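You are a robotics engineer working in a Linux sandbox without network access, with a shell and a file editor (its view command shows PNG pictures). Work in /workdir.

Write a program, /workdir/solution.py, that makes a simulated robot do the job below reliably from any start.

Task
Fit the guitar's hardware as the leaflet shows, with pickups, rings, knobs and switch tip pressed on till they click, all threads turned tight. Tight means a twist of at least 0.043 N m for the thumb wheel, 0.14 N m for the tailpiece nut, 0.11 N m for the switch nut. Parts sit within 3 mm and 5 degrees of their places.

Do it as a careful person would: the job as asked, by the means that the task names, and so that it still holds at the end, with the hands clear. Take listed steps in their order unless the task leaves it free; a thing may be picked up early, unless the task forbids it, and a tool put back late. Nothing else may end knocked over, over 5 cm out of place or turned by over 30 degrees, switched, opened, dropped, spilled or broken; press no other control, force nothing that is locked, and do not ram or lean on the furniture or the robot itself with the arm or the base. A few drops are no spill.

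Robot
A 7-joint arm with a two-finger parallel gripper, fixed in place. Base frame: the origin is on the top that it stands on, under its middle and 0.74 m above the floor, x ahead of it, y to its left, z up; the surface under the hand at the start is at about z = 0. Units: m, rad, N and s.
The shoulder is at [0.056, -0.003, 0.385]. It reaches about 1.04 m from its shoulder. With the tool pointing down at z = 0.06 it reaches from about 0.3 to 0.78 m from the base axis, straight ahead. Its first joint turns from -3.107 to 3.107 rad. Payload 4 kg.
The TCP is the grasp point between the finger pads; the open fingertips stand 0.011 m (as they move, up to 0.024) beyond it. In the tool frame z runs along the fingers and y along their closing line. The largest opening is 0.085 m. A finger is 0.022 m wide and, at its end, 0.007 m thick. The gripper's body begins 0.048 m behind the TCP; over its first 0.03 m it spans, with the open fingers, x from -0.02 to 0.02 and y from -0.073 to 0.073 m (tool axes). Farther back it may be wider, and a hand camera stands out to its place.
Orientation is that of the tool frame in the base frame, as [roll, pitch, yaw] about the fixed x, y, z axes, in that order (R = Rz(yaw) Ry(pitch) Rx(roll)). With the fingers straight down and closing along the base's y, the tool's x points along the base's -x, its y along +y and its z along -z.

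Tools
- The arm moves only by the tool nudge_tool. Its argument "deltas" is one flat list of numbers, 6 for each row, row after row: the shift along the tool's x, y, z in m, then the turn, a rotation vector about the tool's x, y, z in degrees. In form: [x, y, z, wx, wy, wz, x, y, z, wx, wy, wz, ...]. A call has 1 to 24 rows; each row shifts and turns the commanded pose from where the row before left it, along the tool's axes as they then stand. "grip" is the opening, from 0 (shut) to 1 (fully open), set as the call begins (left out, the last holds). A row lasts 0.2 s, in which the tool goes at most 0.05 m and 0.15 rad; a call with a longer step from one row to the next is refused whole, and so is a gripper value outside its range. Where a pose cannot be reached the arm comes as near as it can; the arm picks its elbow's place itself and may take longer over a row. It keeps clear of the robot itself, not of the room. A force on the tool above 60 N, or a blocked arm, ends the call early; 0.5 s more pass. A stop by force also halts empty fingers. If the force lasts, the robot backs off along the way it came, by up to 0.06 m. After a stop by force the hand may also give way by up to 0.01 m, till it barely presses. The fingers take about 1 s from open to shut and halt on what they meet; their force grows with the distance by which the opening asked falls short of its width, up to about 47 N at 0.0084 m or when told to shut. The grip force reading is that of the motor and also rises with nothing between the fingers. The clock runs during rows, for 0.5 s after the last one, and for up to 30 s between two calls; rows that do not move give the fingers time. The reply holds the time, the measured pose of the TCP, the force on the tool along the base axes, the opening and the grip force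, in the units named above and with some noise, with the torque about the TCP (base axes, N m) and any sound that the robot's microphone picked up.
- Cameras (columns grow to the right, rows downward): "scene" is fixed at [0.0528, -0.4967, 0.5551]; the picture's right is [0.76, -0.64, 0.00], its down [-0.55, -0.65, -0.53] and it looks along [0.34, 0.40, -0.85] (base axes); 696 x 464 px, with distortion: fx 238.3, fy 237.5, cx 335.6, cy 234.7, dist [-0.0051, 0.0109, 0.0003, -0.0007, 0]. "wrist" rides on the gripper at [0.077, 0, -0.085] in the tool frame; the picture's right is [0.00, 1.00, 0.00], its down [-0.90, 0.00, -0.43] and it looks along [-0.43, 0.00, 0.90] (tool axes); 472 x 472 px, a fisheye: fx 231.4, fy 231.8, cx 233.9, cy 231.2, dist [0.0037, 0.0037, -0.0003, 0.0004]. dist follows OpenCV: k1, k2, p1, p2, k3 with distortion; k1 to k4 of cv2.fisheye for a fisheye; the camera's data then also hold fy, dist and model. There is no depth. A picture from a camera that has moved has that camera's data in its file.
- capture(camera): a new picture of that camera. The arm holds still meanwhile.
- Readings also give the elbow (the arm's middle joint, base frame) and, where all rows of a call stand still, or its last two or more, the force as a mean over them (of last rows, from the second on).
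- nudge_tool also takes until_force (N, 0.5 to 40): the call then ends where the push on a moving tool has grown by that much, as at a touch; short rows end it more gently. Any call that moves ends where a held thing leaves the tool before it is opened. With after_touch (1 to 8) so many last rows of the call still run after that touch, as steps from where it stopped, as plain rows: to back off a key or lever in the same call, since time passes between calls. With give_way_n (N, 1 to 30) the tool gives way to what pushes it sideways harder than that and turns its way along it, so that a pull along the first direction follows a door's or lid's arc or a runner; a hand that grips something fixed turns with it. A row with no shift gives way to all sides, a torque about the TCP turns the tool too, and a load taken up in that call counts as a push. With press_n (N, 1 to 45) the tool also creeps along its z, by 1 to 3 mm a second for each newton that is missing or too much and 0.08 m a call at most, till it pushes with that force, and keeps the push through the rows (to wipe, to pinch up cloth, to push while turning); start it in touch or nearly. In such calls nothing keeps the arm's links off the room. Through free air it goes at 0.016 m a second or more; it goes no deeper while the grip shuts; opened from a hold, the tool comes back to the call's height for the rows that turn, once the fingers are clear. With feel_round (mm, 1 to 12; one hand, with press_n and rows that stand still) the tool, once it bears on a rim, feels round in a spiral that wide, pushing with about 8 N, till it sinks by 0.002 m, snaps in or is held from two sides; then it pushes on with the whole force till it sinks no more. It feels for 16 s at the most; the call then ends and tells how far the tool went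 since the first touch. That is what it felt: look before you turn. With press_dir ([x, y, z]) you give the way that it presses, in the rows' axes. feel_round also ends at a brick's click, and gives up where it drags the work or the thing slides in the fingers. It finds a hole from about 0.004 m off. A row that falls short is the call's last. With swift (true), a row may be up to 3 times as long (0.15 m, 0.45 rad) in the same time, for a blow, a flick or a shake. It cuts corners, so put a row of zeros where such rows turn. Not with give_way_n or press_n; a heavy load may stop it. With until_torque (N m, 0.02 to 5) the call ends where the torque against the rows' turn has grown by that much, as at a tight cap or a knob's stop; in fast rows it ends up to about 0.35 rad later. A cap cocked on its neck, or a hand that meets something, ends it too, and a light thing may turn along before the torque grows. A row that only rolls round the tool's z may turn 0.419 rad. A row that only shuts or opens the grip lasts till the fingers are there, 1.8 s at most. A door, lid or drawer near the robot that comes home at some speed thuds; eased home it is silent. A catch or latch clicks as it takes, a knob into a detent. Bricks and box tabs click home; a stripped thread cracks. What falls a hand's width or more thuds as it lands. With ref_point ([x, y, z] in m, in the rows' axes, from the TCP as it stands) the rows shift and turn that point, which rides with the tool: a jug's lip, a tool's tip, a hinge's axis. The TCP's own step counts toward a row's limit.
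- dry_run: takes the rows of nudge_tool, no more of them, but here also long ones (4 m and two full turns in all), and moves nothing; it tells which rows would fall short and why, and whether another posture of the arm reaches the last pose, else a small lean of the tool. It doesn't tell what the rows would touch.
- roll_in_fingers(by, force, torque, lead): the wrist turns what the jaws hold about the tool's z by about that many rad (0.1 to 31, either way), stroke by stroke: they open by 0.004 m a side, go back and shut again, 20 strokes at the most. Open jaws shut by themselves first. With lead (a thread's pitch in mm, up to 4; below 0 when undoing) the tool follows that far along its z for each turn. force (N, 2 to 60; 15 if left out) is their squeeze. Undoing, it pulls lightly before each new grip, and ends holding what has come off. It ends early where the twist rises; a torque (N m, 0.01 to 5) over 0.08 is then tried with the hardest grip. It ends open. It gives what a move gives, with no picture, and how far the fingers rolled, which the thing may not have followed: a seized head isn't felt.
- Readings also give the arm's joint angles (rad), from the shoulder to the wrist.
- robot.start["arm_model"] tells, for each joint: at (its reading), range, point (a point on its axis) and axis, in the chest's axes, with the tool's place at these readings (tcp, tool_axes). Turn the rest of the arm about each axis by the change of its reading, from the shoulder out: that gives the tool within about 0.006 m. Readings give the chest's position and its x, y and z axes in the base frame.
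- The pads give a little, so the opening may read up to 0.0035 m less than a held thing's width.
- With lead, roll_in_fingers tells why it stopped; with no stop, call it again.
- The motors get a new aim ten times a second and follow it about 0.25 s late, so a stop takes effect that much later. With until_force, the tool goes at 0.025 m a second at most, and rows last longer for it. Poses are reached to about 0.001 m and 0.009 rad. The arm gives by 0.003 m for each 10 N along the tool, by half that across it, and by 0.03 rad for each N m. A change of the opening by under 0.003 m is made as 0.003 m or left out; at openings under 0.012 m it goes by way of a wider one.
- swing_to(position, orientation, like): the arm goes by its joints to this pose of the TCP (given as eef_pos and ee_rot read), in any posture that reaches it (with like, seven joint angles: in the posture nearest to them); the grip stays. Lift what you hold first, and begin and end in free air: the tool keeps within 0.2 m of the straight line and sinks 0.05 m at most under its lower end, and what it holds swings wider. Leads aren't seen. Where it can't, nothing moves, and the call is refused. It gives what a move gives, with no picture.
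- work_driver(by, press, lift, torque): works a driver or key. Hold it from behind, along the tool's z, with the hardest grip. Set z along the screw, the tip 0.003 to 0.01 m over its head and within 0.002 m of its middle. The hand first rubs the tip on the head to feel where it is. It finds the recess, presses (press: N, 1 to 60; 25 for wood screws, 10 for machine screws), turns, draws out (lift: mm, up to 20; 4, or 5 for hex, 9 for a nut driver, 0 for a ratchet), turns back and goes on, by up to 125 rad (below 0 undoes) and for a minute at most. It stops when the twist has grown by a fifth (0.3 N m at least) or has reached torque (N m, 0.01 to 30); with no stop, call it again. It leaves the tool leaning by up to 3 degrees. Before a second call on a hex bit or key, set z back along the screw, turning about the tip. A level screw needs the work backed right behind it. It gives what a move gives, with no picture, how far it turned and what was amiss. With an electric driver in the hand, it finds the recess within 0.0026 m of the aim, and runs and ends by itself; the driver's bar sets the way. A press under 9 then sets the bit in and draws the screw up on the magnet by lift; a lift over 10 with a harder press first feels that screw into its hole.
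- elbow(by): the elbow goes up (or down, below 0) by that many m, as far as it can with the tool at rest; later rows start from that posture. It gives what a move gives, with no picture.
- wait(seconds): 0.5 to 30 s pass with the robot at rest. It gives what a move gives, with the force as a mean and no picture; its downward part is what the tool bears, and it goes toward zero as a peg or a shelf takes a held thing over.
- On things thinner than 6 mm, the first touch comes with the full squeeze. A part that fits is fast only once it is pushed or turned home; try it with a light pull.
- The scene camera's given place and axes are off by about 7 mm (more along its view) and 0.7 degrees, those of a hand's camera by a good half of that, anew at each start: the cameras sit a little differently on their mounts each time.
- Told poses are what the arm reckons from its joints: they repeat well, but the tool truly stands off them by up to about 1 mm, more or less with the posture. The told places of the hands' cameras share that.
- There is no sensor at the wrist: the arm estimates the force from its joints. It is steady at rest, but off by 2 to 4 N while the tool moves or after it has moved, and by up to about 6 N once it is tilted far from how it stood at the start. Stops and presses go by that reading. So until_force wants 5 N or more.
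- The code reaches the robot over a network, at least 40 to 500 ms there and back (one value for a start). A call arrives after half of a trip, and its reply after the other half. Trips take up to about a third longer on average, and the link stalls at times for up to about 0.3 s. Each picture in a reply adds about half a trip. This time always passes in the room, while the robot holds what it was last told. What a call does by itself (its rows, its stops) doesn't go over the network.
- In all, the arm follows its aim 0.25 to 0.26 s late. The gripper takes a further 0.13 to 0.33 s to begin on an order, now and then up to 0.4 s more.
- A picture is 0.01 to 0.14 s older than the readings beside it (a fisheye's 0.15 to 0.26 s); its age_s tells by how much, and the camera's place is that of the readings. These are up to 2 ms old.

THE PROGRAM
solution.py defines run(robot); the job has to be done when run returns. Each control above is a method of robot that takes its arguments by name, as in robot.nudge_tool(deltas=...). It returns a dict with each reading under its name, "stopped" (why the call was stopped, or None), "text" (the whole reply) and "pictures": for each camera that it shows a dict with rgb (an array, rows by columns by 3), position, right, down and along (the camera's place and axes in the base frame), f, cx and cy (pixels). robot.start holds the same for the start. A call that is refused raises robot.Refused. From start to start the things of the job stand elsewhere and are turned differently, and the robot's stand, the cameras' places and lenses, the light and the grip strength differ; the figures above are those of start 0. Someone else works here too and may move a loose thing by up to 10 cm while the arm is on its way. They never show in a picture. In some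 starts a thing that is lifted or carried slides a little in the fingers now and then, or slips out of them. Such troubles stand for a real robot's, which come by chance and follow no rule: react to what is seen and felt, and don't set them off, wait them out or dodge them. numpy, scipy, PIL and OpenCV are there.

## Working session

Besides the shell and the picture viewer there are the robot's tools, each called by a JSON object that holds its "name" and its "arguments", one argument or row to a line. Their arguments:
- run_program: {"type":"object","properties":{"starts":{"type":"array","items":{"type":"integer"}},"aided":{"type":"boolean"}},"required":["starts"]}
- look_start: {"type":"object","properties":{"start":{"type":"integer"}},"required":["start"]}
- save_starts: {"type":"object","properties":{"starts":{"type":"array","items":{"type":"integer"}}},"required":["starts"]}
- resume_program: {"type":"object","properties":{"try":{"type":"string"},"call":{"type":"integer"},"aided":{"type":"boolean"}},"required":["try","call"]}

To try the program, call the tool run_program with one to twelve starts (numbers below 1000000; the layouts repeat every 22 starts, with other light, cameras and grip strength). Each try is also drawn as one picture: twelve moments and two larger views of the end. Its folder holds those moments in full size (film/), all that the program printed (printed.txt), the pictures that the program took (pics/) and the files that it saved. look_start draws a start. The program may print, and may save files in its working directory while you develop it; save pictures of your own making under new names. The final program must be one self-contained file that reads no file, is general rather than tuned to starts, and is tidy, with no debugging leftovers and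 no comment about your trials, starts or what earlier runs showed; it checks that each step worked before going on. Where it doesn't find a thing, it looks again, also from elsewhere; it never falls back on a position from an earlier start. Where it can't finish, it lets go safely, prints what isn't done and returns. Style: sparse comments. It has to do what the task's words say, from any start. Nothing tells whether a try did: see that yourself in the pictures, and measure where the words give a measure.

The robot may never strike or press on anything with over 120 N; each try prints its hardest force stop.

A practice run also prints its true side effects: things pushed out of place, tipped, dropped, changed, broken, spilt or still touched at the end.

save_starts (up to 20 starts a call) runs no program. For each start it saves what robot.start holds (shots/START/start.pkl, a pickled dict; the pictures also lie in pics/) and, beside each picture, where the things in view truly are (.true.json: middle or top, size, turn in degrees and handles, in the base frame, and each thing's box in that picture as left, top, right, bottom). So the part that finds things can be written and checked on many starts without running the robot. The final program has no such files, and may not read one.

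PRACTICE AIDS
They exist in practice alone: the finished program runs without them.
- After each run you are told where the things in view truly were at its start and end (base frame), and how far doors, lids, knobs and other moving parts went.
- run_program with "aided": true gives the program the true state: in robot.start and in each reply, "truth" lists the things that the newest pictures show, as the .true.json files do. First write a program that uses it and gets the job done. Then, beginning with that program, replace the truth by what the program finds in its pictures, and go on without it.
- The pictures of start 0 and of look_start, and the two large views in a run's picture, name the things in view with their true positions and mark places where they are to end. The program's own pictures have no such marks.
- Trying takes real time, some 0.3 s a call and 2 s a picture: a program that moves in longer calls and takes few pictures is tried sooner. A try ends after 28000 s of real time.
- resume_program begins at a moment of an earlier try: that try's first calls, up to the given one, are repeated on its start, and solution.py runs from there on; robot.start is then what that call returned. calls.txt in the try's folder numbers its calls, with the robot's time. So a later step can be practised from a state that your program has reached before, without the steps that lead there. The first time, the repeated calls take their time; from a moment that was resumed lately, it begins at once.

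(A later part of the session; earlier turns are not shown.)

```bash
cd /workdir && cat src/g_vision.py src/h_pilot.py
```

```text
# How the parts look: hue, lightness range, (inset, height) of their rims, and the marks
# (x, y, width, length) on their tops and undersides.
Look = namedtuple("Look", "hue light rims marks bores", defaults=((), ()))
GREY, CREAM, GOLD, ORANGE, WOOD = (0.005, 0.01), (0.02, 0.05), (0.1, 0.22), (0.26, 0.12), (0.11, 0.08)
POLES = [(x, y, 5, 5) for x in (-9, 9) for y in np.arange(-2.5, 3) * 10.25]
SADDLES = [(0, y, 5.5, 7.8) for y in np.arange(-2.5, 3) * 10.25]


def holes(diameter, *places):
    return [(0, y, diameter, diameter) for y in places or (0,)]


LOOKS = {
    WHEEL: Look(GOLD, (30, 255), [(0, 6)], holes(5.5), holes(5.5)),
    TAILPIECE: Look(GREY, (10, 90), [(0, 12)], holes(7.3, -41, 41), holes(7.3, -41, 41)),
    CAP: Look(GREY, (50, 255), [(0, 9.5), (2.5, 13)], (), holes(6.5)),
    BRIDGE: Look(GREY, (50, 255), [(0, 10)], holes(6.3, -37, 37) + SADDLES, holes(6.3, -37, 37)),
    SILVER_PICKUP: Look(GREY, (55, 255), [(0, 26)], POLES),
    BLACK_PICKUP: Look(GREY, (5, 70), [(0, 26)], POLES),
    RING: Look(CREAM, (50, 255), [(0, 8)], [(0, 0, 39, 71)], [(0, 0, 39, 71)]),
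    PLATE: Look(CREAM, (60, 255), [(0, 4)], holes(12.5), holes(12.5)),
    SWITCH_NUT: Look(GREY, (40, 255), [(0, 8)], holes(12), holes(12)),
    TIP: Look(ORANGE, (30, 200), [(0, 13), (2.3, 19)], (), holes(4.5)),
    GOLD_KNOB: Look(GOLD, (30, 255), [(1, 16)], (), holes(6.5)),
    BLACK_KNOB: Look(GREY, (5, 70), [(1, 16)], (), holes(6.5)),
    RAIL: Look(WOOD, (40, 200), [(0, 8)]),
}


def polygon(width, length, z, count=24):
    if width != length:
        return np.c_[rectangle(width, length), np.full(4, z)]
    return vec(*(at_height(heading(2 * PI * i / count) * width / 2, z) for i in range(count)))


@lru_cache(None)
def wire_model(kind):
    """Points on a part's edges, each with its tangent and the normals of the two faces that meet there."""
    (width, length, height), look, rows = kind.size, LOOKS[kind], []

    def add(starts, ends, ones, others):
        for start, end, one, other in zip(*np.broadcast_arrays(starts, ends, ones, others)):
            count = math.ceil(np.linalg.norm(end - start) / 4.8)
            rows.extend((start + (end - start) * (i + 0.5) / count, (end - start) / count, one, other)
                        for i in range(count))

    rims = [polygon(width - 2 * inset, length - 2 * inset, z - height / 2) for inset, z in [(0, 0)] + look.rims]
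    faces = [np.cross(np.roll(low, -1, 0) - low, high - low) for low, high in zip(rims, rims[1:])]
    faces = [-UP] + [face / np.linalg.norm(face, axis=1, keepdims=True) for face in faces] + [UP]
    for rim, below, above in zip(rims, faces, faces[1:]):
        add(rim, np.roll(rim, -1, 0), below, above)
    for low, high, face in zip(rims, rims[1:], faces[1:]):
        add(low, high, face, np.roll(face, 1, 0))
    for marks, rim, normal in ((look.marks, rims[-1], UP), (look.bores, rims[0], -UP)):
        for x, y, *size in marks:
            mark = polygon(*size, rim[0, 2], 12) + [x, y, 0]
            add(mark, np.roll(mark, -1, 0), normal, normal)
    return np.array(rows).transpose(1, 0, 2)


def visible_edges(part, view, solids):
    """The edge points that a view shows, the edges' directions in it, and their weights."""
    points, tangents, ones, others = wire_model(part.kind) @ part.axes.T
    sight = view.place - part.centre - points
    sight /= np.linalg.norm(sight, axis=1, keepdims=True)
    one, other, bend = (ones * sight).sum(1), (others * sight).sum(1), (ones * others).sum(1)
    inner = (np.minimum(one, other) > 0.15) * np.where(bend > 0.999, 1, 0.5 * (bend < 0.93))
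    weights = np.where(one * other < 0, 1, inner)
    points, tangents, weights = points[weights > 0], tangents[weights > 0], weights[weights > 0]
    pixels = view.pixels(points + part.centre)
    run = (view.pixels(points + part.centre + tangents) - pixels) @ [1, 1j]
    shown = view.shows(pixels) & ~hidden(solids, view.place, points + part.centre)
    weights = weights * np.abs(run) / (weights * np.abs(run)).sum()
    return points[shown], -np.exp(-2j * np.angle(run[shown])), weights[shown]


def align(part, views, solids, spread, rounds=9):
    """Moves a part's model onto the edges in the views. Returns it and how well it fits."""
    random, part, spread, score = np.random.default_rng(0), replace(part), vec(*spread), 0.0
    for step in range(rounds):
        if step % 3 == 0:
            models = [(view, *visible_edges(part, view, solids), part.axes) for view in views]
        tries = random.normal(size=(90, 6)) * spread * (np.arange(90) > 0)[:, None]
        scores, total = np.zeros(len(tries)), 0.25
        for view, points, directions, weights, axes in models:
            if len(points):
                points = points @ axes @ part.axes.T
                moved = part.centre + points + tries[:, None, :3] + np.cross(tries[:, None, 3:], points)
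                field = view.sample(view.pixels(moved), view.edges[step >= rounds // 3]) @ [1, 1j]
                scores += (field * directions).real @ weights
                total += weights.sum()
        best = tries[np.argsort(-scores)[:9]]
        mean = np.linspace(0.2, 0.0222, 9) @ best
        part.centre, part.axes = part.centre + mean[:3], rotation(mean[3:]) @ part.axes
        spread, score = 0.4 * spread + 0.6 * best.std(0), scores.max() / total
    return part, score


def hue_of(rgb):
    return -np.diff(rgb, axis=-1) / (rgb.sum(-1, keepdims=True) + 15)


def part_colours(part, views, solids):
    """The part's median colour in each view, taken just inside its edges."""
    points, tangents, ones, others = wire_model(part.kind)
    outer = (ones * others).sum(1) < 0.9
    points = np.vstack([(points + 2 * np.cross(normals, tangents) * sign / np.linalg.norm(tangents, axis=1)[:, None])[outer]
                        for normals, sign in ((ones, -1), (others, 1))]) @ part.axes.T + part.centre
    normals, colours = np.vstack([ones[outer], others[outer]]) @ part.axes.T, []
    for view in views:
        sight, pixels = view.place - points, view.pixels(points)
        seen = ((normals * sight).sum(1) > 0.3 * np.linalg.norm(sight, axis=1)) & view.shows(pixels)
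        seen &= ~hidden(solids, view.place, points)
        if seen.sum() > 4:
            colours.append(np.median(view.sample(pixels[None, seen])[0], 0))
    return np.array(colours).reshape(-1, 3)


def colour_match(part, views, solids):
    """From 0 to 1, how well the colours suit the kind. Glare in a view or two does not count."""
    look, colours = LOOKS[part.kind], part_colours(part, views, solids)
    if not len(colours):
        return 0.0
    hue_gap = np.quantile(np.linalg.norm(hue_of(colours) - look.hue, axis=1), 0.3)
    light = np.quantile(colours.mean(1), 0.35)
    light_gap = math.log(np.clip(light, *look.light) / (light + 1e-3))
    return math.exp(-(hue_gap / (0.06 + 0.25 * math.hypot(*look.hue))) ** 2 - (light_gap / 0.5) ** 2)


def pickup_kind(part, views):
    """The poles are brighter than the black cover and darker than the silver one."""
    poles = vec(*((x, y, 13) for x, y, _, _ in POLES))
    contrasts = []
    for view in views:
        on, off = (view.pixels(part.centre + points @ part.axes.T) for points in (poles, poles * [0.45, 1, 1]))
        contrasts += list(np.log((view.sample(on[None])[0].sum(1) + 9) / (view.sample(off[None])[0].sum(1) + 9))[view.shows(on)])
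    return BLACK_PICKUP if np.sum(contrasts) > 0 else SILVER_PICKUP


def postures(part, supports):
    """Ways that a part may lie near a guess, with the spreads to try round each."""
    kind, yaw = part.kind, bearing(part.axes[:, 0])
    for support in supports:
        yield Part(kind, at_height(part.centre, support + kind.size[2] / 2), spin(yaw)), (
            2.5, 2.5, 0, 0, 0, 0 if kind.round else 5 / kind.size[1])
    if kind in (WHEEL, SWITCH_NUT) and len(supports) > 1:
        for side in np.arange(4) * PI / 2:
            yield Part(kind, at_height(part.centre, 15), rotation(0.45 * heading(side))), (2, 2, 1.5, 0.2, 0.2, 0)
    if kind is TIP:
        for side in np.arange(8) * PI / 4:
            yield Part(kind, at_height(part.centre, supports[-1] + 6), rotation(PI / 2 * heading(side))), (2.5, 2.5, 0, 0, 0, 0.25)


def recognise(guess, views, room):
    """The part of the guess's kind that best explains the views near it."""
    solids, fits = room.screens(), []
    for part, spread in postures(guess, room.supports(guess.centre)):
        part, part.score = align(part, views, solids, spread)
        if spread[3]:
            part.score *= 0.93 if 0.7 < part.axes[2, 2] < 0.96 else 0
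        fits.append(part)
    part = max(fits, key=lambda part: part.score)
    if part.kind in (SILVER_PICKUP, BLACK_PICKUP):
        part.kind = pickup_kind(part, views)
    part.score *= colour_match(part, views, solids)
    return part


def nearest_views(views, point, solids, count=5):
    views = [view for view in views if view.shows(view.pixels(point))]
    return sorted(views, key=lambda view: np.linalg.norm(view.place - point)
                  + 200 * hidden(solids, view.place, point[None])[0])[:count]


def layer(views, solids, points):
    """The edges and hues that the views agree on at a level grid of points."""
    edges, hues, count = 0, 0, 0.3
    for view in views:
        rgb, shown = view.plan(points)
        coarse = points[2::5, 2::5].reshape(-1, 3)
        near = np.linalg.norm(coarse - view.place, axis=1) < 1.65 * view.place[2]
        near[near] = ~hidden(solids, view.place, coarse[near])
        near = cv2.resize(np.float32(near).reshape(points[2::5, 2::5].shape[:2]), shown.shape[::-1])
        weight = cv2.erode(near * shown, np.ones((3, 3)))[..., None]
        edges, hues, count = edges + weight * edge_field(rgb), hues + weight * hue_of(rgb), count + weight
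    return edges / count, hues / count


def rim_scores(kind, yaw, edges, step):
    """How well the edges of a part's top match at each place of a layer."""
    points, tangents, _, others = wire_model(kind) @ spin(yaw).T
    half = math.ceil(math.hypot(*kind.size[:2]) / 2 / step) + 2
    kernel, top = np.zeros((2 * half + 1,) * 2, complex), others[:, 2] > 0.99
    run = tangents[top] @ [1, 1j, 0]
    for share in (-0.33, 0, 0.33):
        columns, rows = np.round((points[top] + share * tangents[top])[:, :2] / step + half).astype(int).T
        np.add.at(kernel, (rows, columns), -run ** 2 / np.abs(run) / np.abs(run).sum() / 3)
    return sum(cv2.filter2D(edges[..., i], -1, part, borderType=cv2.BORDER_CONSTANT)
               for i, part in enumerate((kernel.real, kernel.imag)))


def guesses(kind, layers, count):
    """The likeliest places and yaws of a kind; a layer is (points, yaw, step, edges, hues)."""
    found = []
    for points, turn, step, edges, hues in layers:
        yaws = [0.0] if kind.round else np.arange(0, PI, 7 / kind.size[1])
        best, best_yaw = np.full(edges.shape[:2], -1.0), np.zeros(edges.shape[:2])
        for yaw in yaws:
            scores = rim_scores(kind, yaw, edges, step)
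            best_yaw[scores > best] = yaw
            best = np.maximum(best, scores)
        if kind.round:
            gap = np.linalg.norm(cv2.GaussianBlur(hues, None, kind.size[0] / 4 / step) - LOOKS[kind].hue, axis=2)
            best = (best + 0.2 * (kind is TIP)) * np.exp(-(gap / (0.08 + 0.4 * math.hypot(*LOOKS[kind].hue))) ** 2)
        peaks = (best == cv2.dilate(best, np.ones((9, 9)))) & (best > 0.1)
        found += [Part(kind, place, spin(turn + yaw), score)
                  for place, yaw, score in zip(points[peaks], best_yaw[peaks], best[peaks])]
    return distinct(found, 10)[:count]


def distinct(parts, distance, known=()):
    """The best of the parts that lie together, the best first."""
    kept = list(known)
    for part in sorted(parts, key=lambda part: -part.score):
        if all(apart(part.centre, other.centre) > distance for other in kept):
            kept.append(part)
    return kept[len(known):]


def find_parts(views, room, kinds, x_range, y_range, base=0.0):
    """The parts that lie on a level within a box of the guitar's frame."""
    solids, step, pose = room.screens(), 1.6, room.guitar.pose
    x, y = np.meshgrid(np.arange(*x_range, step), np.arange(*y_range, step))
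    layers = []
    for z in (7, 14, 23):
        points = placed(pose, np.dstack([x, y, np.full_like(x, base + z)]))
        layers.append((points, pose[2], step, *layer(views, solids, points)))
    parts = []
    for kind in kinds:
        level = int(np.argmin(np.abs(vec(7, 14, 23) - kind.size[2])))
        for guess in guesses(kind, layers if kind.round else [layers[level]], 2 if kind is RAIL else 5):
            parts.append(recognise(guess, nearest_views(views, guess.centre, solids), room))
        if kind is RAIL:
            room.rail = max(parts, key=lambda part: part.score, default=None)
            parts = []
    return parts


def find_stand_ups(views, guitar):
    """The solids of the leaflet and the plan, by their white feet beyond the guitar."""
    depth, length, height = STAND_UP
    x, y = np.meshgrid(np.arange(150, 330, 1.5), np.arange(-640, 600, 5.0))
    steps = []
    for view in views:
        rgb, shown = view.plan(placed(guitar.pose, np.dstack([x, y, 0 * x])))
        light = np.log(rgb.mean(2) + 10)
        steps.append(np.ma.array(np.roll(light, -2, 1) - np.roll(light, 2, 1), mask=~shown))
    steps = np.clip(np.ma.median(np.ma.stack(steps), 0).filled(0), 0, 0.35)
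    feet = []
    for slope in np.arange(-0.2, 0.2, 0.005):
        along = ndimage.uniform_filter1d(cv2.remap(steps, np.float32((x + slope * y - 150) / 1.5 + 0),
                                                   np.float32((y + 640) / 5), cv2.INTER_LINEAR), length // 5, 0)
    return steps
CARRY = 125.0


def both_ways(*values):
    return [0.0] + [sign * value for value in values for sign in (1, -1)]


class Pilot(Arm):
    """Chooses poses and ways that keep the hand clear of the room."""

    def __init__(self, robot):
        super().__init__(robot)
        self.room, self.load = Room(self.chain.shoulder), None

    def inward(self, point):
        return bearing(self.chain.shoulder - point)

    def effort(self, tcp, axes):
        """How awkward a pose is, with the way up from it."""
        _, _, _, roll, lean = self.chain.polar(tcp, axes)
        near, far = sorted(self.chain.span(at_height(tcp, z), axes) for z in (tcp[2], max(tcp[2], CARRY)))
        if near < 252 or far > 705 or abs(roll) > 2.85:
            return math.inf
        return 5 * abs(lean) + 0.15 * roll ** 2 + max(0, 262 - near, far - 690) / 20

    def easiest(self, poses, opening, solids, least=1.5):
        """The cost of the easiest pose that is in reach and clear, and that pose or None."""
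        best = math.inf, None
        for effort, pose in sorted(((self.effort(*pose), pose) for pose in poses), key=lambda pair: pair[0]):
            if effort >= best[0]:
                break
            room = clearance(solids, *pose, opening)
            cost = effort + (max(0, 10 - room) / 5) ** 2
            if room >= least and cost < best[0] and all(
                    self.chain.posture(at_height(pose[0], z), pose[1]) is not None
                    for z in {pose[0][2], max(pose[0][2], CARRY)}):
                best = cost, pose
        return best

    def route(self, tcp, axes):
        """Poses with their postures that lead from over the hand to over a goal."""
        solids = self.room.solids()
        for height, legs in product((CARRY, 160, 230, 310), (1, 3)):
            first, last = (self.chain.polar(at_height(place, max(place[2], height)), turn)
                           for place, turn in (self.aim, (tcp, axes)))
            poses = [self.chain.from_polar(*state) for state in np.linspace(first, last, legs + 1)]
            postures = [self.chain.posture(*pose) for pose in poses]
            if poses[0][0][2] < self.aim[0][2] + 10:
                postures[0] = self.joints
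            if any(posture is None for posture in postures):
                continue
            way = [joints for a, b in zip(postures, postures[1:]) for joints in np.linspace(a, b, 24 // legs)]
            if all(clearance(solids, *self.chain.forward(joints)[:2], self.opening, self.load) > 5
                   for joints in way[1:]):
                return poses, postures
        raise Refusal("there is no clear way")

    def travel(self, tcp, axes):
        poses, postures = self.route(tcp, axes)
        if poses[0][0][2] > self.aim[0][2] + 2:
            self.move(poses[0][0], step=20)
        for pose, posture in zip(poses[1:], postures[1:]):
            self.swing(*pose, posture)
        if tcp[2] < self.aim[0][2] - 1:
            self.move(tcp, step=20)

    def look_from(self, eye, target, yaws=None):
        """A view of the target with the camera at the eye, or None if there is none to be had."""
        poses = []
        for yaw, lean in product(yaws or self.inward(eye) + vec(*both_ways(0.5, 1, 1.5, 2, 2.5)),
                                 both_ways(0.12, 0.25, 0.4, 0.55)):
            axes = pointing(yaw, lean)
            x, y, z = axes.T @ (target - eye)
            if -0.25 < math.atan2(-x, z) < 0.33 and abs(y) < 0.9 * z:
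                poses.append((eye - axes @ CAMERA, axes))
        _, pose = self.easiest([pose for pose in poses if pose[0][2] > 58], self.opening, self.room.solids(), 9)
        if pose is None:
            return None
        try:
            self.travel(*pose)
        except Refusal:
            return None
        return self.look()

    def look_round(self, target, count, distances, slopes):
        """Views of the target from several sides."""
        solids, views = self.room.screens(), []
        eyes = [(i + j, target + distance * (math.sin(slope) * heading(side) + math.cos(slope) * UP))
                for (i, distance), (j, slope) in product(enumerate(distances), enumerate(slopes))
                for side in self.inward(target) + PI / 2 + np.arange(12) * PI / 6]

        def cost(option):
            return option[0] + sum(4 * max(0, math.cos(bearing(option[1] - target) - bearing(view.place - target)) + 0.5)
                                   for view in views)

        while eyes and len(views) < count:
            eyes.sort(key=cost)
            _, eye = eyes.pop(0)
            if not hidden(solids, eye, target[None])[0]:
                views += filter(None, [self.look_from(eye, target)])
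        return views
```

```bash
cd /workdir && cat src/i_scout.py src/j_fitter.py
```

```text
# The part of the table round the guitar that is searched, in the guitar's frame.
AREA = (-400, 300), (-600, 560)


class Scout(Pilot):
    """Finds the guitar and the parts."""

    def find_guitar(self):
        views = []
        for azimuths in ((-0.7, 0, 0.7), (1.2, 0.35, -0.35, -1.2)):
            for azimuth in azimuths:
                self.travel(at_height(self.chain.shoulder + 250 * heading(azimuth), 380), pointing(azimuth + PI))
                views.append(self.look())
            gains = white_balance(views)
            self.gains = self.gains * gains
            for view in views:
                view.rgb *= gains
            pose = spot_guitar(views)
            if pose is not None:
                return pose, views
        raise Trouble("the guitar was not found")

    def calibrate(self):
        """Finds the guitar, and from its cavities how the camera sits on the hand."""
        pose, views = self.find_guitar()
        room = self.room
        guitar = room.guitar = Guitar(pose)
        room.surroundings = [room.on_guitar(0, 110, (335, 455), 3),
                             room.on_guitar(0, AREA[1][0] - 530, (3000, 1000), 2000)]
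        room.stand_ups = [prism(guitar.place(172 + 500, 0), pose[2], (1000, 3000), 2000, run=STAND_UP[0] / STAND_UP[1])]
        close = []
        for turn, x, y in ((PI, 80, 48), (PI / 2, 40, 25), (0.5, -15, 60), (-PI / 2, 40, 95)):
            for z in (300, 205):
                close += filter(None, [self.look_from(guitar.place(x, y, z), guitar.place(x, y),
                                                      [pose[2] + turn + extra for extra in both_ways(0.3, 0.6)])])
        if len(close) < 4 or guitar.fit(close, self.mount, (16, 8, 4, 2)) < 0.5:
            raise Trouble("the guitar's cavities were not seen well")
        for view in views:
            view.remount(self.mount)
        guitar.trace_edge(close + views)

    def register(self):
        """Measures the guitar's pose anew."""
        guitar = self.room.guitar
        for _ in range(2):
            views = list(filter(None, (self.look_from(guitar.place(x, y, 290), guitar.place(x, y))
                                       for x, y in ((50, 10), (0, 110), (50, 210)))))
            if guitar.fit(views, reaches=(25, 12, 5, 2)) > 0.5:
                return
            guitar.pose = self.find_guitar()[0]
        raise Trouble("the guitar's edges were not seen well")

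    def guitar_stayed(self, job):
        """Checks from where the hand is that the job's place is where it was."""
        guitar = self.room.guitar
        pose, place = guitar.pose, guitar.place(job.x, job.y)
        stayed = guitar.fit([self.look()], reaches=(5, 2)) > 0.4 and apart(guitar.place(job.x, job.y), place) < 1.5
        guitar.pose = pose
        return stayed

    def sweep(self, eyes):
        return list(filter(None, (self.look_from(eye, at_height(eye, 0)) for eye in eyes)))

    def survey(self, shift=0.0):
        """Looks over the whole area and notes what lies there."""
        self.grip(85)
        room, rows = self.room, np.arange(AREA[1][0] + 80 + shift, AREA[1][1] - 40, 165)
        views = self.sweep([room.guitar.place(x - shift / 2, y, 310)
                            for i, x in enumerate((125, -85, -280)) for y in rows[::(-1) ** (i + 1)]])
        room.stand_ups = find_stand_ups(views, room) or room.stand_ups
        room.rail = find_rail(views, room)
        self.note(views, room.guitar.place(-50, -20), 720)

    def search(self, place):
        """Looks again round a place where a part was."""
        self.grip(85)
        self.note(self.look_round(at_height(place, 20), 4, (270, 330, 400), (0.3, 0.5, 0.15)), place, 150)

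    def note(self, views, centre, reach):
        kept = [part for part in self.room.loose if apart(part.centre, centre) > reach]
        self.room.loose = kept + find_parts(views, self.room, centre, reach, kept)

    def inspect(self, part):
        """Measures a part from close by. Returns whether it is there."""
        self.grip(85)
        return measure(part, self.look_round(part.centre, 3, (175, 215, 270), (0.33, 0.55, 0.8)), self.room)
LEANS = both_ways(0.04, 0.1, 0.18, 0.27, 0.36, 0.45)
STEEP_LEANS = [-0.75, -0.87, -1.0]
PIVOT = 130.0  # where along the guitar it turns when its neck is pushed
Take = namedtuple("Take", "pose width opening")


class Fitter(Scout):
    """Fetches the parts and fits them."""

    def __init__(self, robot):
        super().__init__(robot)
        self.held = self.grasp = self.placed = self.home = None

    def takes(self, part, odd=False):
        """Ways to take a part with their costs, one for each way that it can sit in the fingers."""
        kind, (across, along, up), solids = part.kind, part.axes.T, self.room.solids(part)
        if not part.upright:
            level = heading(bearing(up) + PI / 2)
            handles = [([way], part.centre, 2 * part.extent(level)) for way in (level, -level)]
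        elif kind.round:
            handles = [([heading(yaw) for yaw in np.arange(24) * PI / 12], part.centre, kind.size[0])]
        else:
            handles = [(across, part.centre, kind.size[0])]
            if odd and kind.size[1] < 75:
                handles.append((along, part.centre, kind.size[1]))
            elif odd and kind is RING:
                handles += [(along, part.centre + side * 40.2 * along, 9.5) for side in (1, -1)]
            elif odd:
                handles += [(across, part.centre + side * 22 * along, kind.size[0]) for side in (1, -1)]
            handles = [([sign * way], point, width) for way, point, width in handles for sign in (1, -1)]
        heights = sorted({kind.hold, max(kind.hold, 1.5)}) if part.upright else [1.5]
        for (ways, point, width), lean in product(handles, LEANS + ([] if part.upright else STEEP_LEANS)):
            for height, spare in product(heights, (11, 6)):
                poses = [grip_pose(point, pointing(bearing(way) - PI / 2, lean), width, part.bottom + height)
                         for way in ways]
                cost, pose = self.easiest(poses, width + spare, solids)
                if pose is not None:
                    yield cost + (spare < 11), Take(pose, width, width + spare)
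                    break

    def seating(self, job, grasp):
        """The cost of bringing a part in this grasp to its place, and the tool's pose there or None."""
        kind = job.kind
        yaws = np.arange(24) * PI / 12 if kind.round else (PI / 2, -PI / 2)
        poses = [grasp.pose(seated(job, self.room.guitar, kind.engaged, yaw)) for yaw in yaws]
        poses = [pose for pose in poses if abs(pose[1][2, 1]) < 0.05 and pose[1][2, 2] < -0.6]
        return self.easiest(poses, grasp.width + 6, self.room.solids())

    def direct_take(self, part, job):
        """The best way to take the part that also suits its place, or None."""
        best = math.inf, None
        if 0.3 < part.axes[2, 2] and not part.upright:
            return None
        for cost, take in self.takes(part):
            if cost < best[0]:
                cost += self.seating(job, Grasp.of(part, *take.pose, take.width))[0]
                best = min(best, (cost, take), key=lambda pair: pair[0])
        return best[1]

    def any_take(self, part):
        return min(self.takes(part, odd=True), key=lambda pair: pair[0], default=(0, None))[1]

    def check_hold(self):
        if not -4.5 < self.opening - self.grasp.width < 2:
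            raise Trouble(f"the {self.held.kind.name} is not in the fingers")

    def pick(self, part, take):
        tcp, axes = take.pose
        self.grip(take.opening)
        self.travel(tcp + 55 * UP, axes)
        if not still_there(part, self.look()):
            raise Lost(part)
        self.move(tcp + (2 * part.extent(UP) + 12) * UP, step=12)
        self.settle(tcp + (2 * part.extent(UP) + 4) * UP, axes)
        if not self.lower(tcp[2] + 2, 3) and self.tcp[2] > tcp[2] + 3:
            raise Lost(part)
        self.settle(tcp, axes)
        self.held, self.grasp = part, Grasp.of(part, tcp, axes, take.width)
        self.load = np.c_[(part.corners() - tcp) @ axes, np.full(27, 2)]
        self.room.loose.remove(part)
        self.grip(take.width - part.kind.squeeze)
        self.check_hold()
        self.move(self.aim[0] + 25 * UP, step=6)
        self.check_hold()

    def release(self, spare=6):
        self.grip(self.grasp.width + spare)
        self.held = self.grasp = self.load = None
        self.lift(35)

    def free_spots(self, solids):
        """Places on the table with room round them, the handiest first."""
        (left, right), (front, back) = AREA
        spots = vec(*(self.room.guitar.place(x, y, 0) for x, y in
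                      product(range(left + 50, right - 50, 20), range(front + 50, back - 50, 20))))
        room = gaps(spots, solids).min(1) - max(self.held.kind.size) / 2
        radius = np.linalg.norm((spots - self.chain.shoulder)[:, :2], axis=1)
        cost = np.abs(radius - 450) + 0.5 * np.linalg.norm(spots - self.tcp, axis=1) - 4 * np.minimum(room, 60)
        return spots[np.argsort(cost)][room[np.argsort(cost)] > 22]

    def put_down(self, job=None):
        """Sets the held part on the table, so that it can be taken for the job if one is given."""
        part, solids = self.held, self.room.solids()
        for spot, turn in product(self.free_spots(solids)[:60:6], both_ways(0.5, 1, 1.5, 2, 2.5, 3)):
            axes = spin(turn + self.inward(spot) - self.inward(part.centre)) @ part.axes
            there = Part(part.kind, at_height(spot, part.extent(UP)), axes)
            _, pose = self.easiest([self.grasp.pose(there)], self.grasp.width + 10, solids, 6)
            if axes[2, 2] > 0.6:
                there = Part(part.kind, at_height(spot, part.kind.size[2] / 2), spin(bearing(axes[:, 0])))
            if pose is not None and (job is None or self.direct_take(there, job)):
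                self.travel(pose[0] + 35 * UP, pose[1])
                self.check_hold()
                self.lower(pose[0][2] - 0.5)
                self.release(10)
                self.room.loose.insert(0, there)
                return
        raise Trouble(f"there is no room to set the {part.kind.name} down")

    def turn_guitar(self, yaw):
        """Eases the neck aside until the guitar has this yaw."""
        guitar = self.room.guitar
        for _ in range(3):
            turn = wrap(yaw - guitar.pose[2])
            if abs(turn) < 0.008:
                return
            pivot, neck = guitar.place(0, PIVOT, 0), self.room.neck()
            solids = np.array([solid for solid in self.room.solids() if tuple(solid) not in neck[:-1]])
            poses = [grip_pose(guitar.place(0, y, 48), pointing(guitar.pose[2] + side, lean), 56, 36)
                     for y, side, lean in product((-300, -250, -350), (PI / 2, -PI / 2), LEANS[:1])]

            def turned(tcp, axes, angle):
                return pivot + spin(angle) @ (tcp - pivot), spin(angle) @ axes

            _, pose = self.easiest([pose for pose in poses if self.effort(*turned(*pose, turn)) < math.inf], 66, solids)
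            if pose is None:
                raise Trouble("the neck is out of reach")
            self.grip(66)
            self.travel(pose[0] + 40 * UP, pose[1])
            if not self.lower(pose[0][2], 4):
                raise Trouble("the fingers did not pass the neck")
            self.grip(42)
            guitar.pose = vec(*turned(at_height(guitar.pose, 0), np.eye(3), turn)[0][:2], yaw)
            self.move(*turned(*pose, turn), step=3, rest=2, slack=8)
            self.grip(66)
            self.lift(50)
            self.grip(85)
            self.register()

    def uncover(self, part):
        """Turns the guitar just so far that the fingers can get at the part."""
        guitar = self.room.guitar
        pose, pivot = guitar.pose, guitar.place(0, PIVOT, 0)
        best = math.inf, None
        for turn in both_ways(0.06, 0.1, 0.14, 0.18):
            angle = self.home[2] + turn - pose[2]
            guitar.pose = vec(*(pivot + spin(angle) @ (at_height(pose, 0) - pivot))[:2], pose[2] + angle)
            cost = min((cost for cost, _ in self.takes(part)), default=math.inf) + 12 * abs(turn)
            best = min(best, (cost, guitar.pose[2]), key=lambda pair: pair[0])
        guitar.pose = pose
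        if best[1] is not None:
            self.turn_guitar(best[1])

    def candidates(self, kind):
        """Yields parts of a kind, and looks farther afield whenever none is known."""
        for shift, turn in ((None, 0), (80, 0), (0, 0.16), (80, -0.16), (40, 0)):
            if shift is not None:
                self.turn_guitar(self.home[2] + turn)
                self.survey(shift)
            for _ in range(8):
                part = next((part for part in self.room.loose if part.kind is kind), None)
                if part is None:
                    break
                yield part

    def fetch(self, job):
        for part in self.candidates(job.kind):
            if self.any_take(part) is None:
                self.uncover(part)
            if not self.inspect(part):
                self.room.doubts.append(part)
                self.search(part.centre)
                continue
            take = self.direct_take(part, job)
            if take:
                return self.pick(part, take)
            take = self.any_take(part)
            if take:
                self.pick(part, take)
                self.put_down(job)
        raise Trouble(f"no {job.kind.name} could be taken")

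    def put_on(self, job):
        kind = job.kind
        for _ in range(3):
            _, pose = self.seating(job, self.grasp)
            if pose is None:
                raise Trouble(f"the {kind.name}'s place is out of reach")
            tcp, axes = pose
            self.travel(at_height(tcp, max(CARRY, tcp[2] + 45)), axes)
            self.check_hold()
            if self.guitar_stayed(job):
                break
            self.register()
        zero, solids, self.clicked = tcp[2] - kind.engaged, self.room.solids(), False
        goal = next((height for height in np.arange(kind.rest, kind.engaged, 0.5) if
                     clearance(solids, at_height(tcp, zero + height), axes, self.grasp.width + 6) > 1), kind.engaged)
        self.move(at_height(tcp, zero + 36), step=12)
        self.settle(at_height(tcp, zero + (30 if kind is PLATE else kind.catch + 3)), axes)
        for reach in (3, 6, None):
            self.lower(zero + goal - (1.5 if goal == kind.rest else 0))
            self.check_hold()
            if self.tcp[2] < zero + goal + 1.3 or reach is None:
                break
            self.push(8, feel_round=reach)
        if self.tcp[2] > zero + kind.engaged + (3 if kind.thread else 1.3):
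            raise Trouble(f"the {kind.name} did not go on")
        self.placed = job
        self.release()

    def touch(self, job, height):
        """Feels for the job's part from over this height. Returns that of its underside, or None."""
        kind = job.kind
        top = self.room.guitar.place(job.x, job.y, TOP + kind.home + kind.size[2])
        yaws = np.arange(24) * PI / 12 if kind.round else (0, PI)
        poses = [(top - axes @ vec(PAD * np.sign(lean), 0, overhang(kind.straddle)), axes)
                 for lean in LEANS for axes in (pointing(self.room.guitar.pose[2] + yaw, lean) for yaw in yaws)]
        _, pose = self.easiest(poses, kind.straddle, self.room.solids(), 0.5)
        if pose is None:
            raise Trouble(f"the {kind.name}'s place is out of reach")
        (tcp, axes), zero = pose, pose[0][2] - kind.home
        self.grip(kind.straddle)
        self.travel(at_height(tcp, zero + max(height + 12, 32 - kind.size[2])), axes)
        self.settle(at_height(tcp, zero + height + 4), axes)
        self.lower(tcp[2] - 4.5)
        return self.tcp[2] - zero if self.tcp[2] > tcp[2] - 2.7 else None

    def press(self):
        """Presses on from a touch until the part clicks."""
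        for force in (15, 25, 35, 45):
            if not self.clicked:
                self.push(force)
        for _ in range(3):
            if not self.clicked and self.force[2] < 53:
                self.send([[*(-self.axes[2] / 1000), 0, 0, 0], self.STILL])

    def nut_pose(self, job, yaw, lean):
        nut = seated(job, self.room.guitar, job.kind.home)
        return grip_pose(nut.centre, pointing(self.inward(nut.centre) + yaw, lean), job.kind.size[0],
                         nut.bottom + job.kind.hold)

    def reach_nut(self, job, yaws, leans):
        """Sets the open fingers round a nut, with a lean at which they can pass all these yaws."""
        opening, solids = job.kind.size[0] + 9, self.room.solids()
        for lean in leans:
            poses = [self.nut_pose(job, yaw, lean) for yaw in yaws]
            if all(self.easiest([pose], opening, solids)[1] is not None for pose in poses):
                tcp, axes = poses[0]
                self.grip(opening)
                self.travel(tcp + 30 * UP, axes)
                if not self.lower(tcp[2] + 2, 4):
                    raise Trouble(f"the fingers did not pass the {job.kind.name}")
                return self.settle(tcp, axes)
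        raise Trouble(f"the {job.kind.name} is out of reach")

    def run_down(self, job, angle):
        """Turns a nut in strokes round its own axis, which also a leaning hand can do."""
        width, stroke, rows = job.kind.size[0], 2.1, 15
        self.reach_nut(job, (stroke / 2, 0, -stroke / 2), (0, 0.18, 0.27, 0.36))
        centre = seated(job, self.room.guitar, job.kind.home).centre
        point = (self.axes.T @ (centre - self.tcp) / 1000).tolist()
        turn = np.degrees(-self.axes[2] * stroke / rows)
        start = self.tcp, self.axes
        for _ in range(math.ceil(angle / stroke)):
            self.send([self.STILL] + [[0, 0, 0, *turn]] * rows, grip=(width - 9) / 85, ref_point=point)
            if self.stopped or not -4.5 < self.opening - width < 2.5:
                raise Trouble(f"the {job.kind.name} could not be turned")
            self.send([self.STILL] + [[0, 0, 0, *-turn]] * rows, grip=(width + 9) / 85, ref_point=point)
            if not self.is_at(*start, 2.5):
                raise Trouble("the hand lost its place")
        self.lift(30)

    def screw(self, job, height):
        """Turns a nut until it sinks no more, then tries its twist. Returns its height."""
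        kind = job.kind
        for _ in range(6):
            self.lift(10)
            before = height
            self.run_down(job, max(6, kind.thread * (height - kind.home) / (kind.rest - kind.home)))
            height = self.touch(job, before)
            if height is None or before - height < 0.35:
                break
        self.lift(10)
        self.reach_nut(job, (0, 0.5, -0.5), (0, 0.04, 0.1, 0.18, 0.27))
        self.call("roll_in_fingers", by=0.5, torque=kind.twist, lead=0.8)
        tight = "twist" in self.text
        self.grip(kind.size[0] + 9)
        return height if tight else None

    def fasten(self, job):
        """Makes a part that was put on fast. Raises Lost if it is not on its place."""
        kind = job.kind
        height = self.touch(job, kind.catch)
        if height is not None and height > kind.rest + 1.5 and not kind.thread:
            self.push(12)
            self.lift(10)
            height = self.touch(job, height)
        if height is None or height > kind.rest + 3:
            self.placed = None
            raise Lost(seated(job, self.room.guitar, kind.home))
        if kind.thread:
            height = self.screw(job, height)
        elif kind.clicks:
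            self.press()
            self.lift(20)
            height = self.touch(job, height)
        self.lift(30)
        if height is None or abs(height - kind.home) > 1.8 or (kind.clicks and not self.clicked):
            raise Trouble(f"the {kind.name} is not home")

    def recover(self, trouble):
        """Frees the hand after a trouble and looks for a part that went astray."""
        part = trouble.part if isinstance(trouble, Lost) else None
        if self.held and self.opening > self.grasp.width - 4.5 and self.opening < self.grasp.width + 2:
            self.lift(35)
            return self.put_down()
        if self.held:
            part = Part(self.held.kind, self.tcp, self.held.axes)
        self.held = self.grasp = self.load = None
        self.grip(self.opening + 8)
        self.lift(40)
        if part:
            self.search(part.centre)

    def fit(self, job):
        if self.placed != job:
            self.fetch(job)
            self.put_on(job)
        self.fasten(job)
        self.room.fitted.append(job)
        self.room.guitar.cavities = [y for y in self.room.guitar.cavities if (0, y) != job[1:]]

    def insist(self, step, *arguments):
        trouble = None
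        for _ in range(8):
            try:
                if trouble:
                    self.recover(trouble)
                return step(*arguments)
            except Trouble as error:
                print(f"Trying again: {error}")
                trouble = error
        raise trouble

    def work(self):
        self.insist(self.calibrate)
        self.home = self.room.guitar.pose.copy()
        self.insist(self.survey)
        for job in JOBS:
            self.insist(self.fit, job)
            self.insist(self.turn_guitar, self.home[2])

    def withdraw(self):
        if self.held:
            self.put_down()
        self.travel(at_height(self.chain.shoulder + 270 * heading(-0.7), 340), pointing(PI - 0.7))
        self.grip(85)


def run(robot):
    fitter = Fitter(robot)
    for step in (fitter.work, fitter.withdraw):
        try:
            step()
        except Trouble as trouble:
            print(f"Stopped: {trouble}")
    missing = [job.kind.name for job in JOBS if job not in fitter.room.fitted]
    print(f"Not done: {', '.join(missing)}" if missing else "All the hardware is fitted.")
```

```bash
cd /workdir && cat dev/ds.py dev/build.py dev/t_collect.py dev/t_lab.py dev/pr.sh; ls dev runs tmp | head -100
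```

```text
import sys,pickle,glob,json; sys.path.insert(0,'/workdir/dev')
from sol import *
from cam import sheet
def save(f,im): cv2.imwrite(f,np.clip(im,0,255).astype(np.uint8)[:,:,::-1])
np.set_printoptions(suppress=True,linewidth=170,precision=2)
def loadset(s):
    d=pickle.load(open(sorted(glob.glob(f'/workdir/runs/*_start{s}/data.pkl'))[-1],'rb'))
    for e in d['data']:
        p=dict(e['pic']); p['rgb']=cv2.imdecode(p['rgb'],1); e['view']=View(p,e['opening'],np.zeros(6),np.ones(3))
    w=white_balance(tagged(d,'find')); d['w']=w
    for e in d['data']: e['view'].rgb*=w
    return d
def tagged(d,*tags): return [e['view'] for e in d['data'] if e['tag'] in tags]
def gam(im,g=.75): return np.clip(255*(np.clip(im,0,255)/255.)**g,0,255).astype(np.uint8)
def calibrated(s):
    d=loadset(s); g=Guitar(d['g'].copy()); m=np.zeros(6); d['share']=g.fit(tagged(d,'cal'),m,(16,8,4,2))
    for e in d['data']: e['view'].remount(m)
    g.trace_edge(tagged(d,'cal','find')); d['G']=g; d['mount']=m; return d
def ortho(v,z,x0,x1,y0,y1,res,pose=(0,0,0),lines=50,g=.7):
    X,Y=np.meshgrid(np.arange(x0,x1,res),np.arange(y0,y1,res),indexing='ij')
    im,sh=v.plan(placed(pose,np.dstack([X,Y,0*X+z]))); im=gam(im,g)
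    if lines:
        for u in range(-1000,1000,lines):
            i=int((u-x0)/res); j=int((u-y0)/res)
            if 0<=i<im.shape[0]: im[i,::4]=(255,255,0); cv2.putText(im,str(u),(2,i-2),0,.4,(255,0,0))
            if 0<=j<im.shape[1]: im[::4,j]=(255,255,0); cv2.putText(im,str(u),(j+2,12),0,.4,(255,0,0))
    return im
NAMES={'guitar bridge':BRIDGE,'guitar tailpiece':TAILPIECE,'switch plate':PLATE,'guitar pickup':SILVER_PICKUP,'pickup ring':RING,'thumb wheel':WHEEL,'tailpiece nut':CAP,'volume knob':GOLD_KNOB,'tone knob':BLACK_KNOB,'switch nut':SWITCH_NUT,'switch tip':TIP}
def true_part(t): return Part(NAMES[t['name']],np.array(t['centre'])*1000,spin(np.radians(t['yaw'])))
def room_of(d):
    r=Room(vec(60,0,385)); r.guitar=d['G']; return r
def overlay(part,v,solids,half=40,zoom=5):
    p=v.pixels(part.centre).round().astype(int); im=cv2.getRectSubPix(gam(v.rgb),(2*half+1,2*half+1),tuple(map(float,p)))
    im=cv2.resize(im,None,fx=zoom,fy=zoom,interpolation=cv2.INTER_CUBIC)
    for q in v.pixels(visible_edges(part,v,solids)[0]+part.centre): cv2.circle(im,tuple((((q-p+half+.5)*zoom-.5)*4).astype(int).tolist()),4,(255,0,0),-1,cv2.LINE_AA,2)
    return im
def tile(ims,n):
    ims=list(ims)+[ims[0]*0]*(-len(ims)%n); return np.vstack([np.hstack(ims[i:i+n]) for i in range(0,len(ims),n)])
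import sys,glob
src='\n\n'.join(open(f).read().rstrip('\n')+'\n' for f in sorted(glob.glob('/workdir/src/*.py')))
for t in sys.argv[1:]: src+='\n\n'+open('/workdir/dev/'+t).read()
open('/workdir/solution.py','w').write(src)
open('/workdir/dev/sol.py','w').write('\n\n'.join(open(f).read().rstrip('\n')+'\n' for f in sorted(glob.glob('/workdir/src/*.py'))))
import pickle
def run(robot):
    arm = Arm(robot); ch = arm.chain; data = []; fixes = []; truth = {}
    def shot(tag, **kw):
        arm.call("wait", keep_aim=True, seconds=0.5)
        rep = robot.capture(camera="wrist"); pic = dict(rep["pictures"]["wrist"])
        v = View(pic, arm.opening, arm.mount, np.ones(3))
        pic["rgb"] = cv2.imencode(".png", np.asarray(pic["rgb"], np.uint8))[1]
        data.append(dict(tag=tag, pic=pic, opening=arm.opening, truth=rep.get("truth"), tcp=arm.tcp, axes=arm.axes, **kw))
        for t in rep.get("truth", []):
            truth[(t["name"], round(t["centre"][0] * 100), round(t["centre"][1] * 100))] = t
        return v
    def travel(p, R):
        z = max(p[2], 170); top = at_height(p, z)
        if ch.posture(top, R) is None: top = p
        if arm.aim[0][2] < 165 and ch.posture(at_height(arm.aim[0], 170), arm.aim[1]) is not None: arm.move(at_height(arm.aim[0], 170))
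        q = ch.posture(top, R)
        try: arm.swing(top, R, q)
        except Trouble as e:
            fixes.append(str(e)[:150])
            a, b = ch.polar(*arm.aim), ch.polar(top, R)
            for t in (.33, .66, 1):
                pose = ch.from_polar(*(a + (b - a) * t)); arm.swing(*pose, ch.posture(*pose))
        if np.abs(arm.joints - q).max() > .1: fixes.append((arm.joints - q).round(2).tolist())
        if top[2] > p[2]: arm.move(p)
    def inward(p): return bearing(ch.shoulder - p)
    views = []; g = None
    for az in (-.7, 0, .7):
        p = at_height(ch.shoulder + 250 * heading(az), 380)
        travel(p, pointing(az + PI)); views.append(shot("find"))
    w = white_balance(views)
    for v in views: v.rgb = v.rgb * w
    g = spot_guitar(views)
    print("guitar", g)
    def W(u, v, z): return at_height(g, 0) + spin(g[2]) @ vec(u, v, z)
    def above(c, yaws, tag, leans=(0, .1, .2, .3), off=(77, 0, -85), **kw):
        for lean in leans:
            for yaw in yaws:
                R = pointing(yaw, lean); p = c - R @ vec(*off)
                if ch.posture(p, R) is not None and max((spin(-g[2]) @ (q - at_height(g, 0)))[0] - q[2] * .6 for q in (p + R @ vec(100, 0, -65), p + R @ vec(0, 75, -50), p + R @ vec(0, -75, -50), p + R @ vec(0, 0, 20))) < 195:
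                    travel(p, R); return shot(tag, **kw)
        print("no view", tag, c.round())
    for dy, u, v, z in [(PI, 90, 48, 300), (PI, 70, 48, 205), (PI / 2, 40, 30, 205), (PI / 2, 40, 20, 300), (.5, -20, 60, 300), (.5, -10, 60, 205), (-PI / 2, 40, 80, 205), (-PI / 2, 40, 110, 300)]:
        above(W(u, v, z), [g[2] + dy + d for d in (0, .3, -.3, .6, -.6, -1)], "cal")
    for u, v in [(130, 150), (130, 400), (-60, 420), (-250, 400), (-100, 180), (-100, -50), (130, -100), (130, -330), (100, -540), (-110, -480), (-110, -260), (-300, -250), (-300, -480)]:
        c = W(u, v, 320); above(c, [inward(c) + d for d in (0, .5, -.5, 1, -1, 1.5, -1.5, 2, -2, 2.5, -2.5)], "survey")
    for u, v in [(150, -170), (150, -400), (-150, -400), (-150, -170)]:
        c = W(u, v, 190); y = g[2] + (PI if u > 0 else 0)
        above(c, [y + d for d in (0, .4, -.4, .8, -.8, 1.2, -1.2, 1.6, -1.6)], "under", leans=(.25, 0))
    parts = [t for t in truth.values() if t["name"] in ("guitar bridge", "guitar tailpiece", "switch plate", "guitar pickup", "pickup ring", "thumb wheel", "tailpiece nut", "volume knob", "tone knob", "switch nut", "switch tip")]
    parts.sort(key=lambda t: bearing(np.array(t["centre"]) * 1000 - ch.shoulder))
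    print(len(parts))
    for t in parts:
        c = np.array(t["centre"]) * 1000
        above(c, [inward(c) + d for d in (0, .5, -.5, 1, -1)], "close", off=(60, 0, 115), part=t, leans=(0, .1, -.1, .2, -.2, .3, -.3, .4, -.4))
        above(c, [inward(c) + d for d in (1.3, -1.3, 1.8, -1.8, .8, -.8)], "close", off=(5, 0, 115), part=t, leans=(0, .1, -.1, .2, -.2, .3, -.3, .4, -.4))
    pickle.dump(dict(g=g, data=data, truth=list(truth.values())), open("data.pkl", "wb"))
    print(len(data), fixes[:3], len(fixes))
import pickle
np.set_printoptions(suppress=True, linewidth=170, precision=1)
STD = ('time', 'eef_pos', 'ee_rot', 'contact_force', 'torque', 'opening', 'finger_force', 'joint angles', 'elbow', 'joints allow', 'chest', 'mean force')
class Lab(Arm):
    def __init__(s, robot):
        if 'arm_model' not in robot.start:
            st = dict(robot.start if 'eef_pos' in robot.start else robot.wait(seconds=.5)); st.update(pickle.loads(bytes.fromhex(MODEL)))
            class R:
                start = st; Refused = robot.Refused
                def __getattr__(self, k): return getattr(robot, k)
            Arm.__init__(s, R())
        else: Arm.__init__(s, robot)
        s.truth = []; s.n = 0
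    def say(s, tag, ref=0):
        print(tag, 'p', s.tcp - ref, 'att', np.degrees(attitude(s.axes)), 'F', s.force, 'w', round(s.opening, 1), 'j3 %.2f j7 %.2f' % (s.joints[2], s.joints[6]), [l for l in s.text.split('\n') if not l.startswith(STD)])
    def look(s):
        s.call("wait", keep_aim=True, seconds=0.5)
        rep = s.robot.capture(camera="wrist"); s.truth = rep.get('truth', [])
        pickle.dump(dict(rep, tcp=s.tcp, axes=s.axes, opening=s.opening), open('g%02d.pkl' % s.n, 'wb')); s.n += 1
        return View(rep["pictures"]["wrist"], s.opening, s.mount, s.gains)
    def near(s, name, p, say=True):
        t = min([t for t in s.truth if t['name'] == name], key=lambda t: apart(np.array(t['centre']) * 1000, p))
        if say: print('   truth', name, np.array(t['centre']) * 1000 - p, t['yaw'], t['tilt'])
        return np.array(t['centre']) * 1000
    def go(s, p, R, z=150):
        if s.tcp[2] < z - 5: s.move(at_height(s.aim[0], z))
        top = at_height(p, max(z, p[2])); s.swing(top, R, s.chain.posture(top, R))
        if p[2] < z: s.move(p + 15 * UP); s.settle(p, R)
    def inward(s, p): return bearing(s.chain.shoulder - p)
    def feel(s, n=8, mm=3, rows=3):
        s.send([s.STILL] * rows, press_n=n, feel_round=mm, press_dir=(s.aim[1].T @ -UP).tolist())
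def tool(point, R, w, below):
    """TCP so that the tool axis passes through point, fingertips `below` it."""
    return point + R[:, 2] * (below - overhang(w))
MODEL='80049510040000000000007d94288c0961726d5f6d6f64656c947d94288c026174945d942847bfca17c1bda5119d473fde1d53cddd6e0547bfeafe1da7b0b392473ffa8a47ecfe9b7c473fd7fb69984a0e41473ff2e9ec2ce464994740034d4aa10e0221658c0572616e6765945d94285d942847c0086f44912988904740086f4491298890655d942847c00197c6fbd273d647400197c6fbd273d6655d942847c0086f44912988904740086f4491298890655d9428473fa1dfb9389b52004740043eef5ec80c74655d942847c0086f44912988904740086f4491298890655d942847c00056191148fda047400056191148fda0655d942847c0086f44912988904740086f449129889065658c05706f696e74945d94285d9428473faeb851eb851eb847000000000000000047bfc06c226809d495655d9428473fae28240b78034747bf75b573eab367a1470000000000000000655d9428473fc353f7ced9168747bf9f8a0902de00d2473fc80346dc5d6388655d9428473fcedc5d6388659547bfa71758e219652c473fd8240b780346dc655d9428473fd86c226809d495473fb6ae7d566cf41f473fd33b645a1cac08655d9428473fdd16872b020c4a473fc3b98c7e28240b473fd0aa64c2f837b5655d9428473fdd16872b020c4a473fc3bcd35a858794473fb7ced916872b0265658c0461786973945d94285d9428470000000000000000470000000000000000473ff0000000000000655d9428473fc9e83e425aee63473fef566cf41f212d470000000000000000655d942847bfdc68db8bac710d473fb780346dc5d63947bfec86594af4f0d8655d942847bfe08e8a71de69ad473fe92617c1bda512473fd5ab9f559b3d08655d942847bfe612d77318fc5047bfe3c01a36e2eb1c473fd837b4a2339c0f655d942847bfe5573eab367a10473fe7d8adab9f559b47bf1a36e2eb1c432d655d942847bf43a92a3055326147bf33a92a30553261473ff000000000000065658c06736c69646573945d942889898989898989658c03746370945d9428473fdd182a9930be0e473fc3c01a36e2eb1c47bfa923a29c779a6b658c09746f6f6c5f61786573945d94285d942847bff000000000000047bf5205bc01a36e2f47bf43a92a30553261655d942847bf5205bc01a36e2f473ff0000000000000473f33a92a30553261655d9428473f43a92a30553261473f33a92a3055326147bff00000000000006565758c0a63686573742061786573945d94285d9428473ff0000000000000473f3a36e2eb1c432d470000000000000000655d942847bf3a36e2eb1c432d473ff0000000000000470000000000000000655d9428470000000000000000470000000000000000473ff000000000000065658c0e636865737420706f736974696f6e945d9428470000000000000000478000000000000000473fd8a0902de00d1b65752e'
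d=$(ls -d /workdir/runs/* | tail -1); cut -c1-${1:-260} $d/printed.txt | sed -e "s/'mean force: [^']*',\? \?//; s/; the commanded pose[^']*//" 
dev:
ba.py
base.py
build.py
cam.py
ds.py
exp.py
h1.npy
layouts.py
posts.py
pr.sh
sol.py
t_collect.py
t_lab.py
t_x.py

runs:
002_start1
004_start0
005_start1
006_start1
007_start1
008_start8
009_start1
010_start1
011_start1
012_start1
013_start1
014_start20
014_start5
015_start2
015_start20
015_start3
015_start8
016_start20
016_start8
017_start8
018_start8
019_start8
020_start8
021_start8

tmp:
a.png
b.png
outP.npy
outl.npy
sheet_scene0.png
sheet_scene1.png
sheet_wrist0.png
sheet_wrist1.png
```

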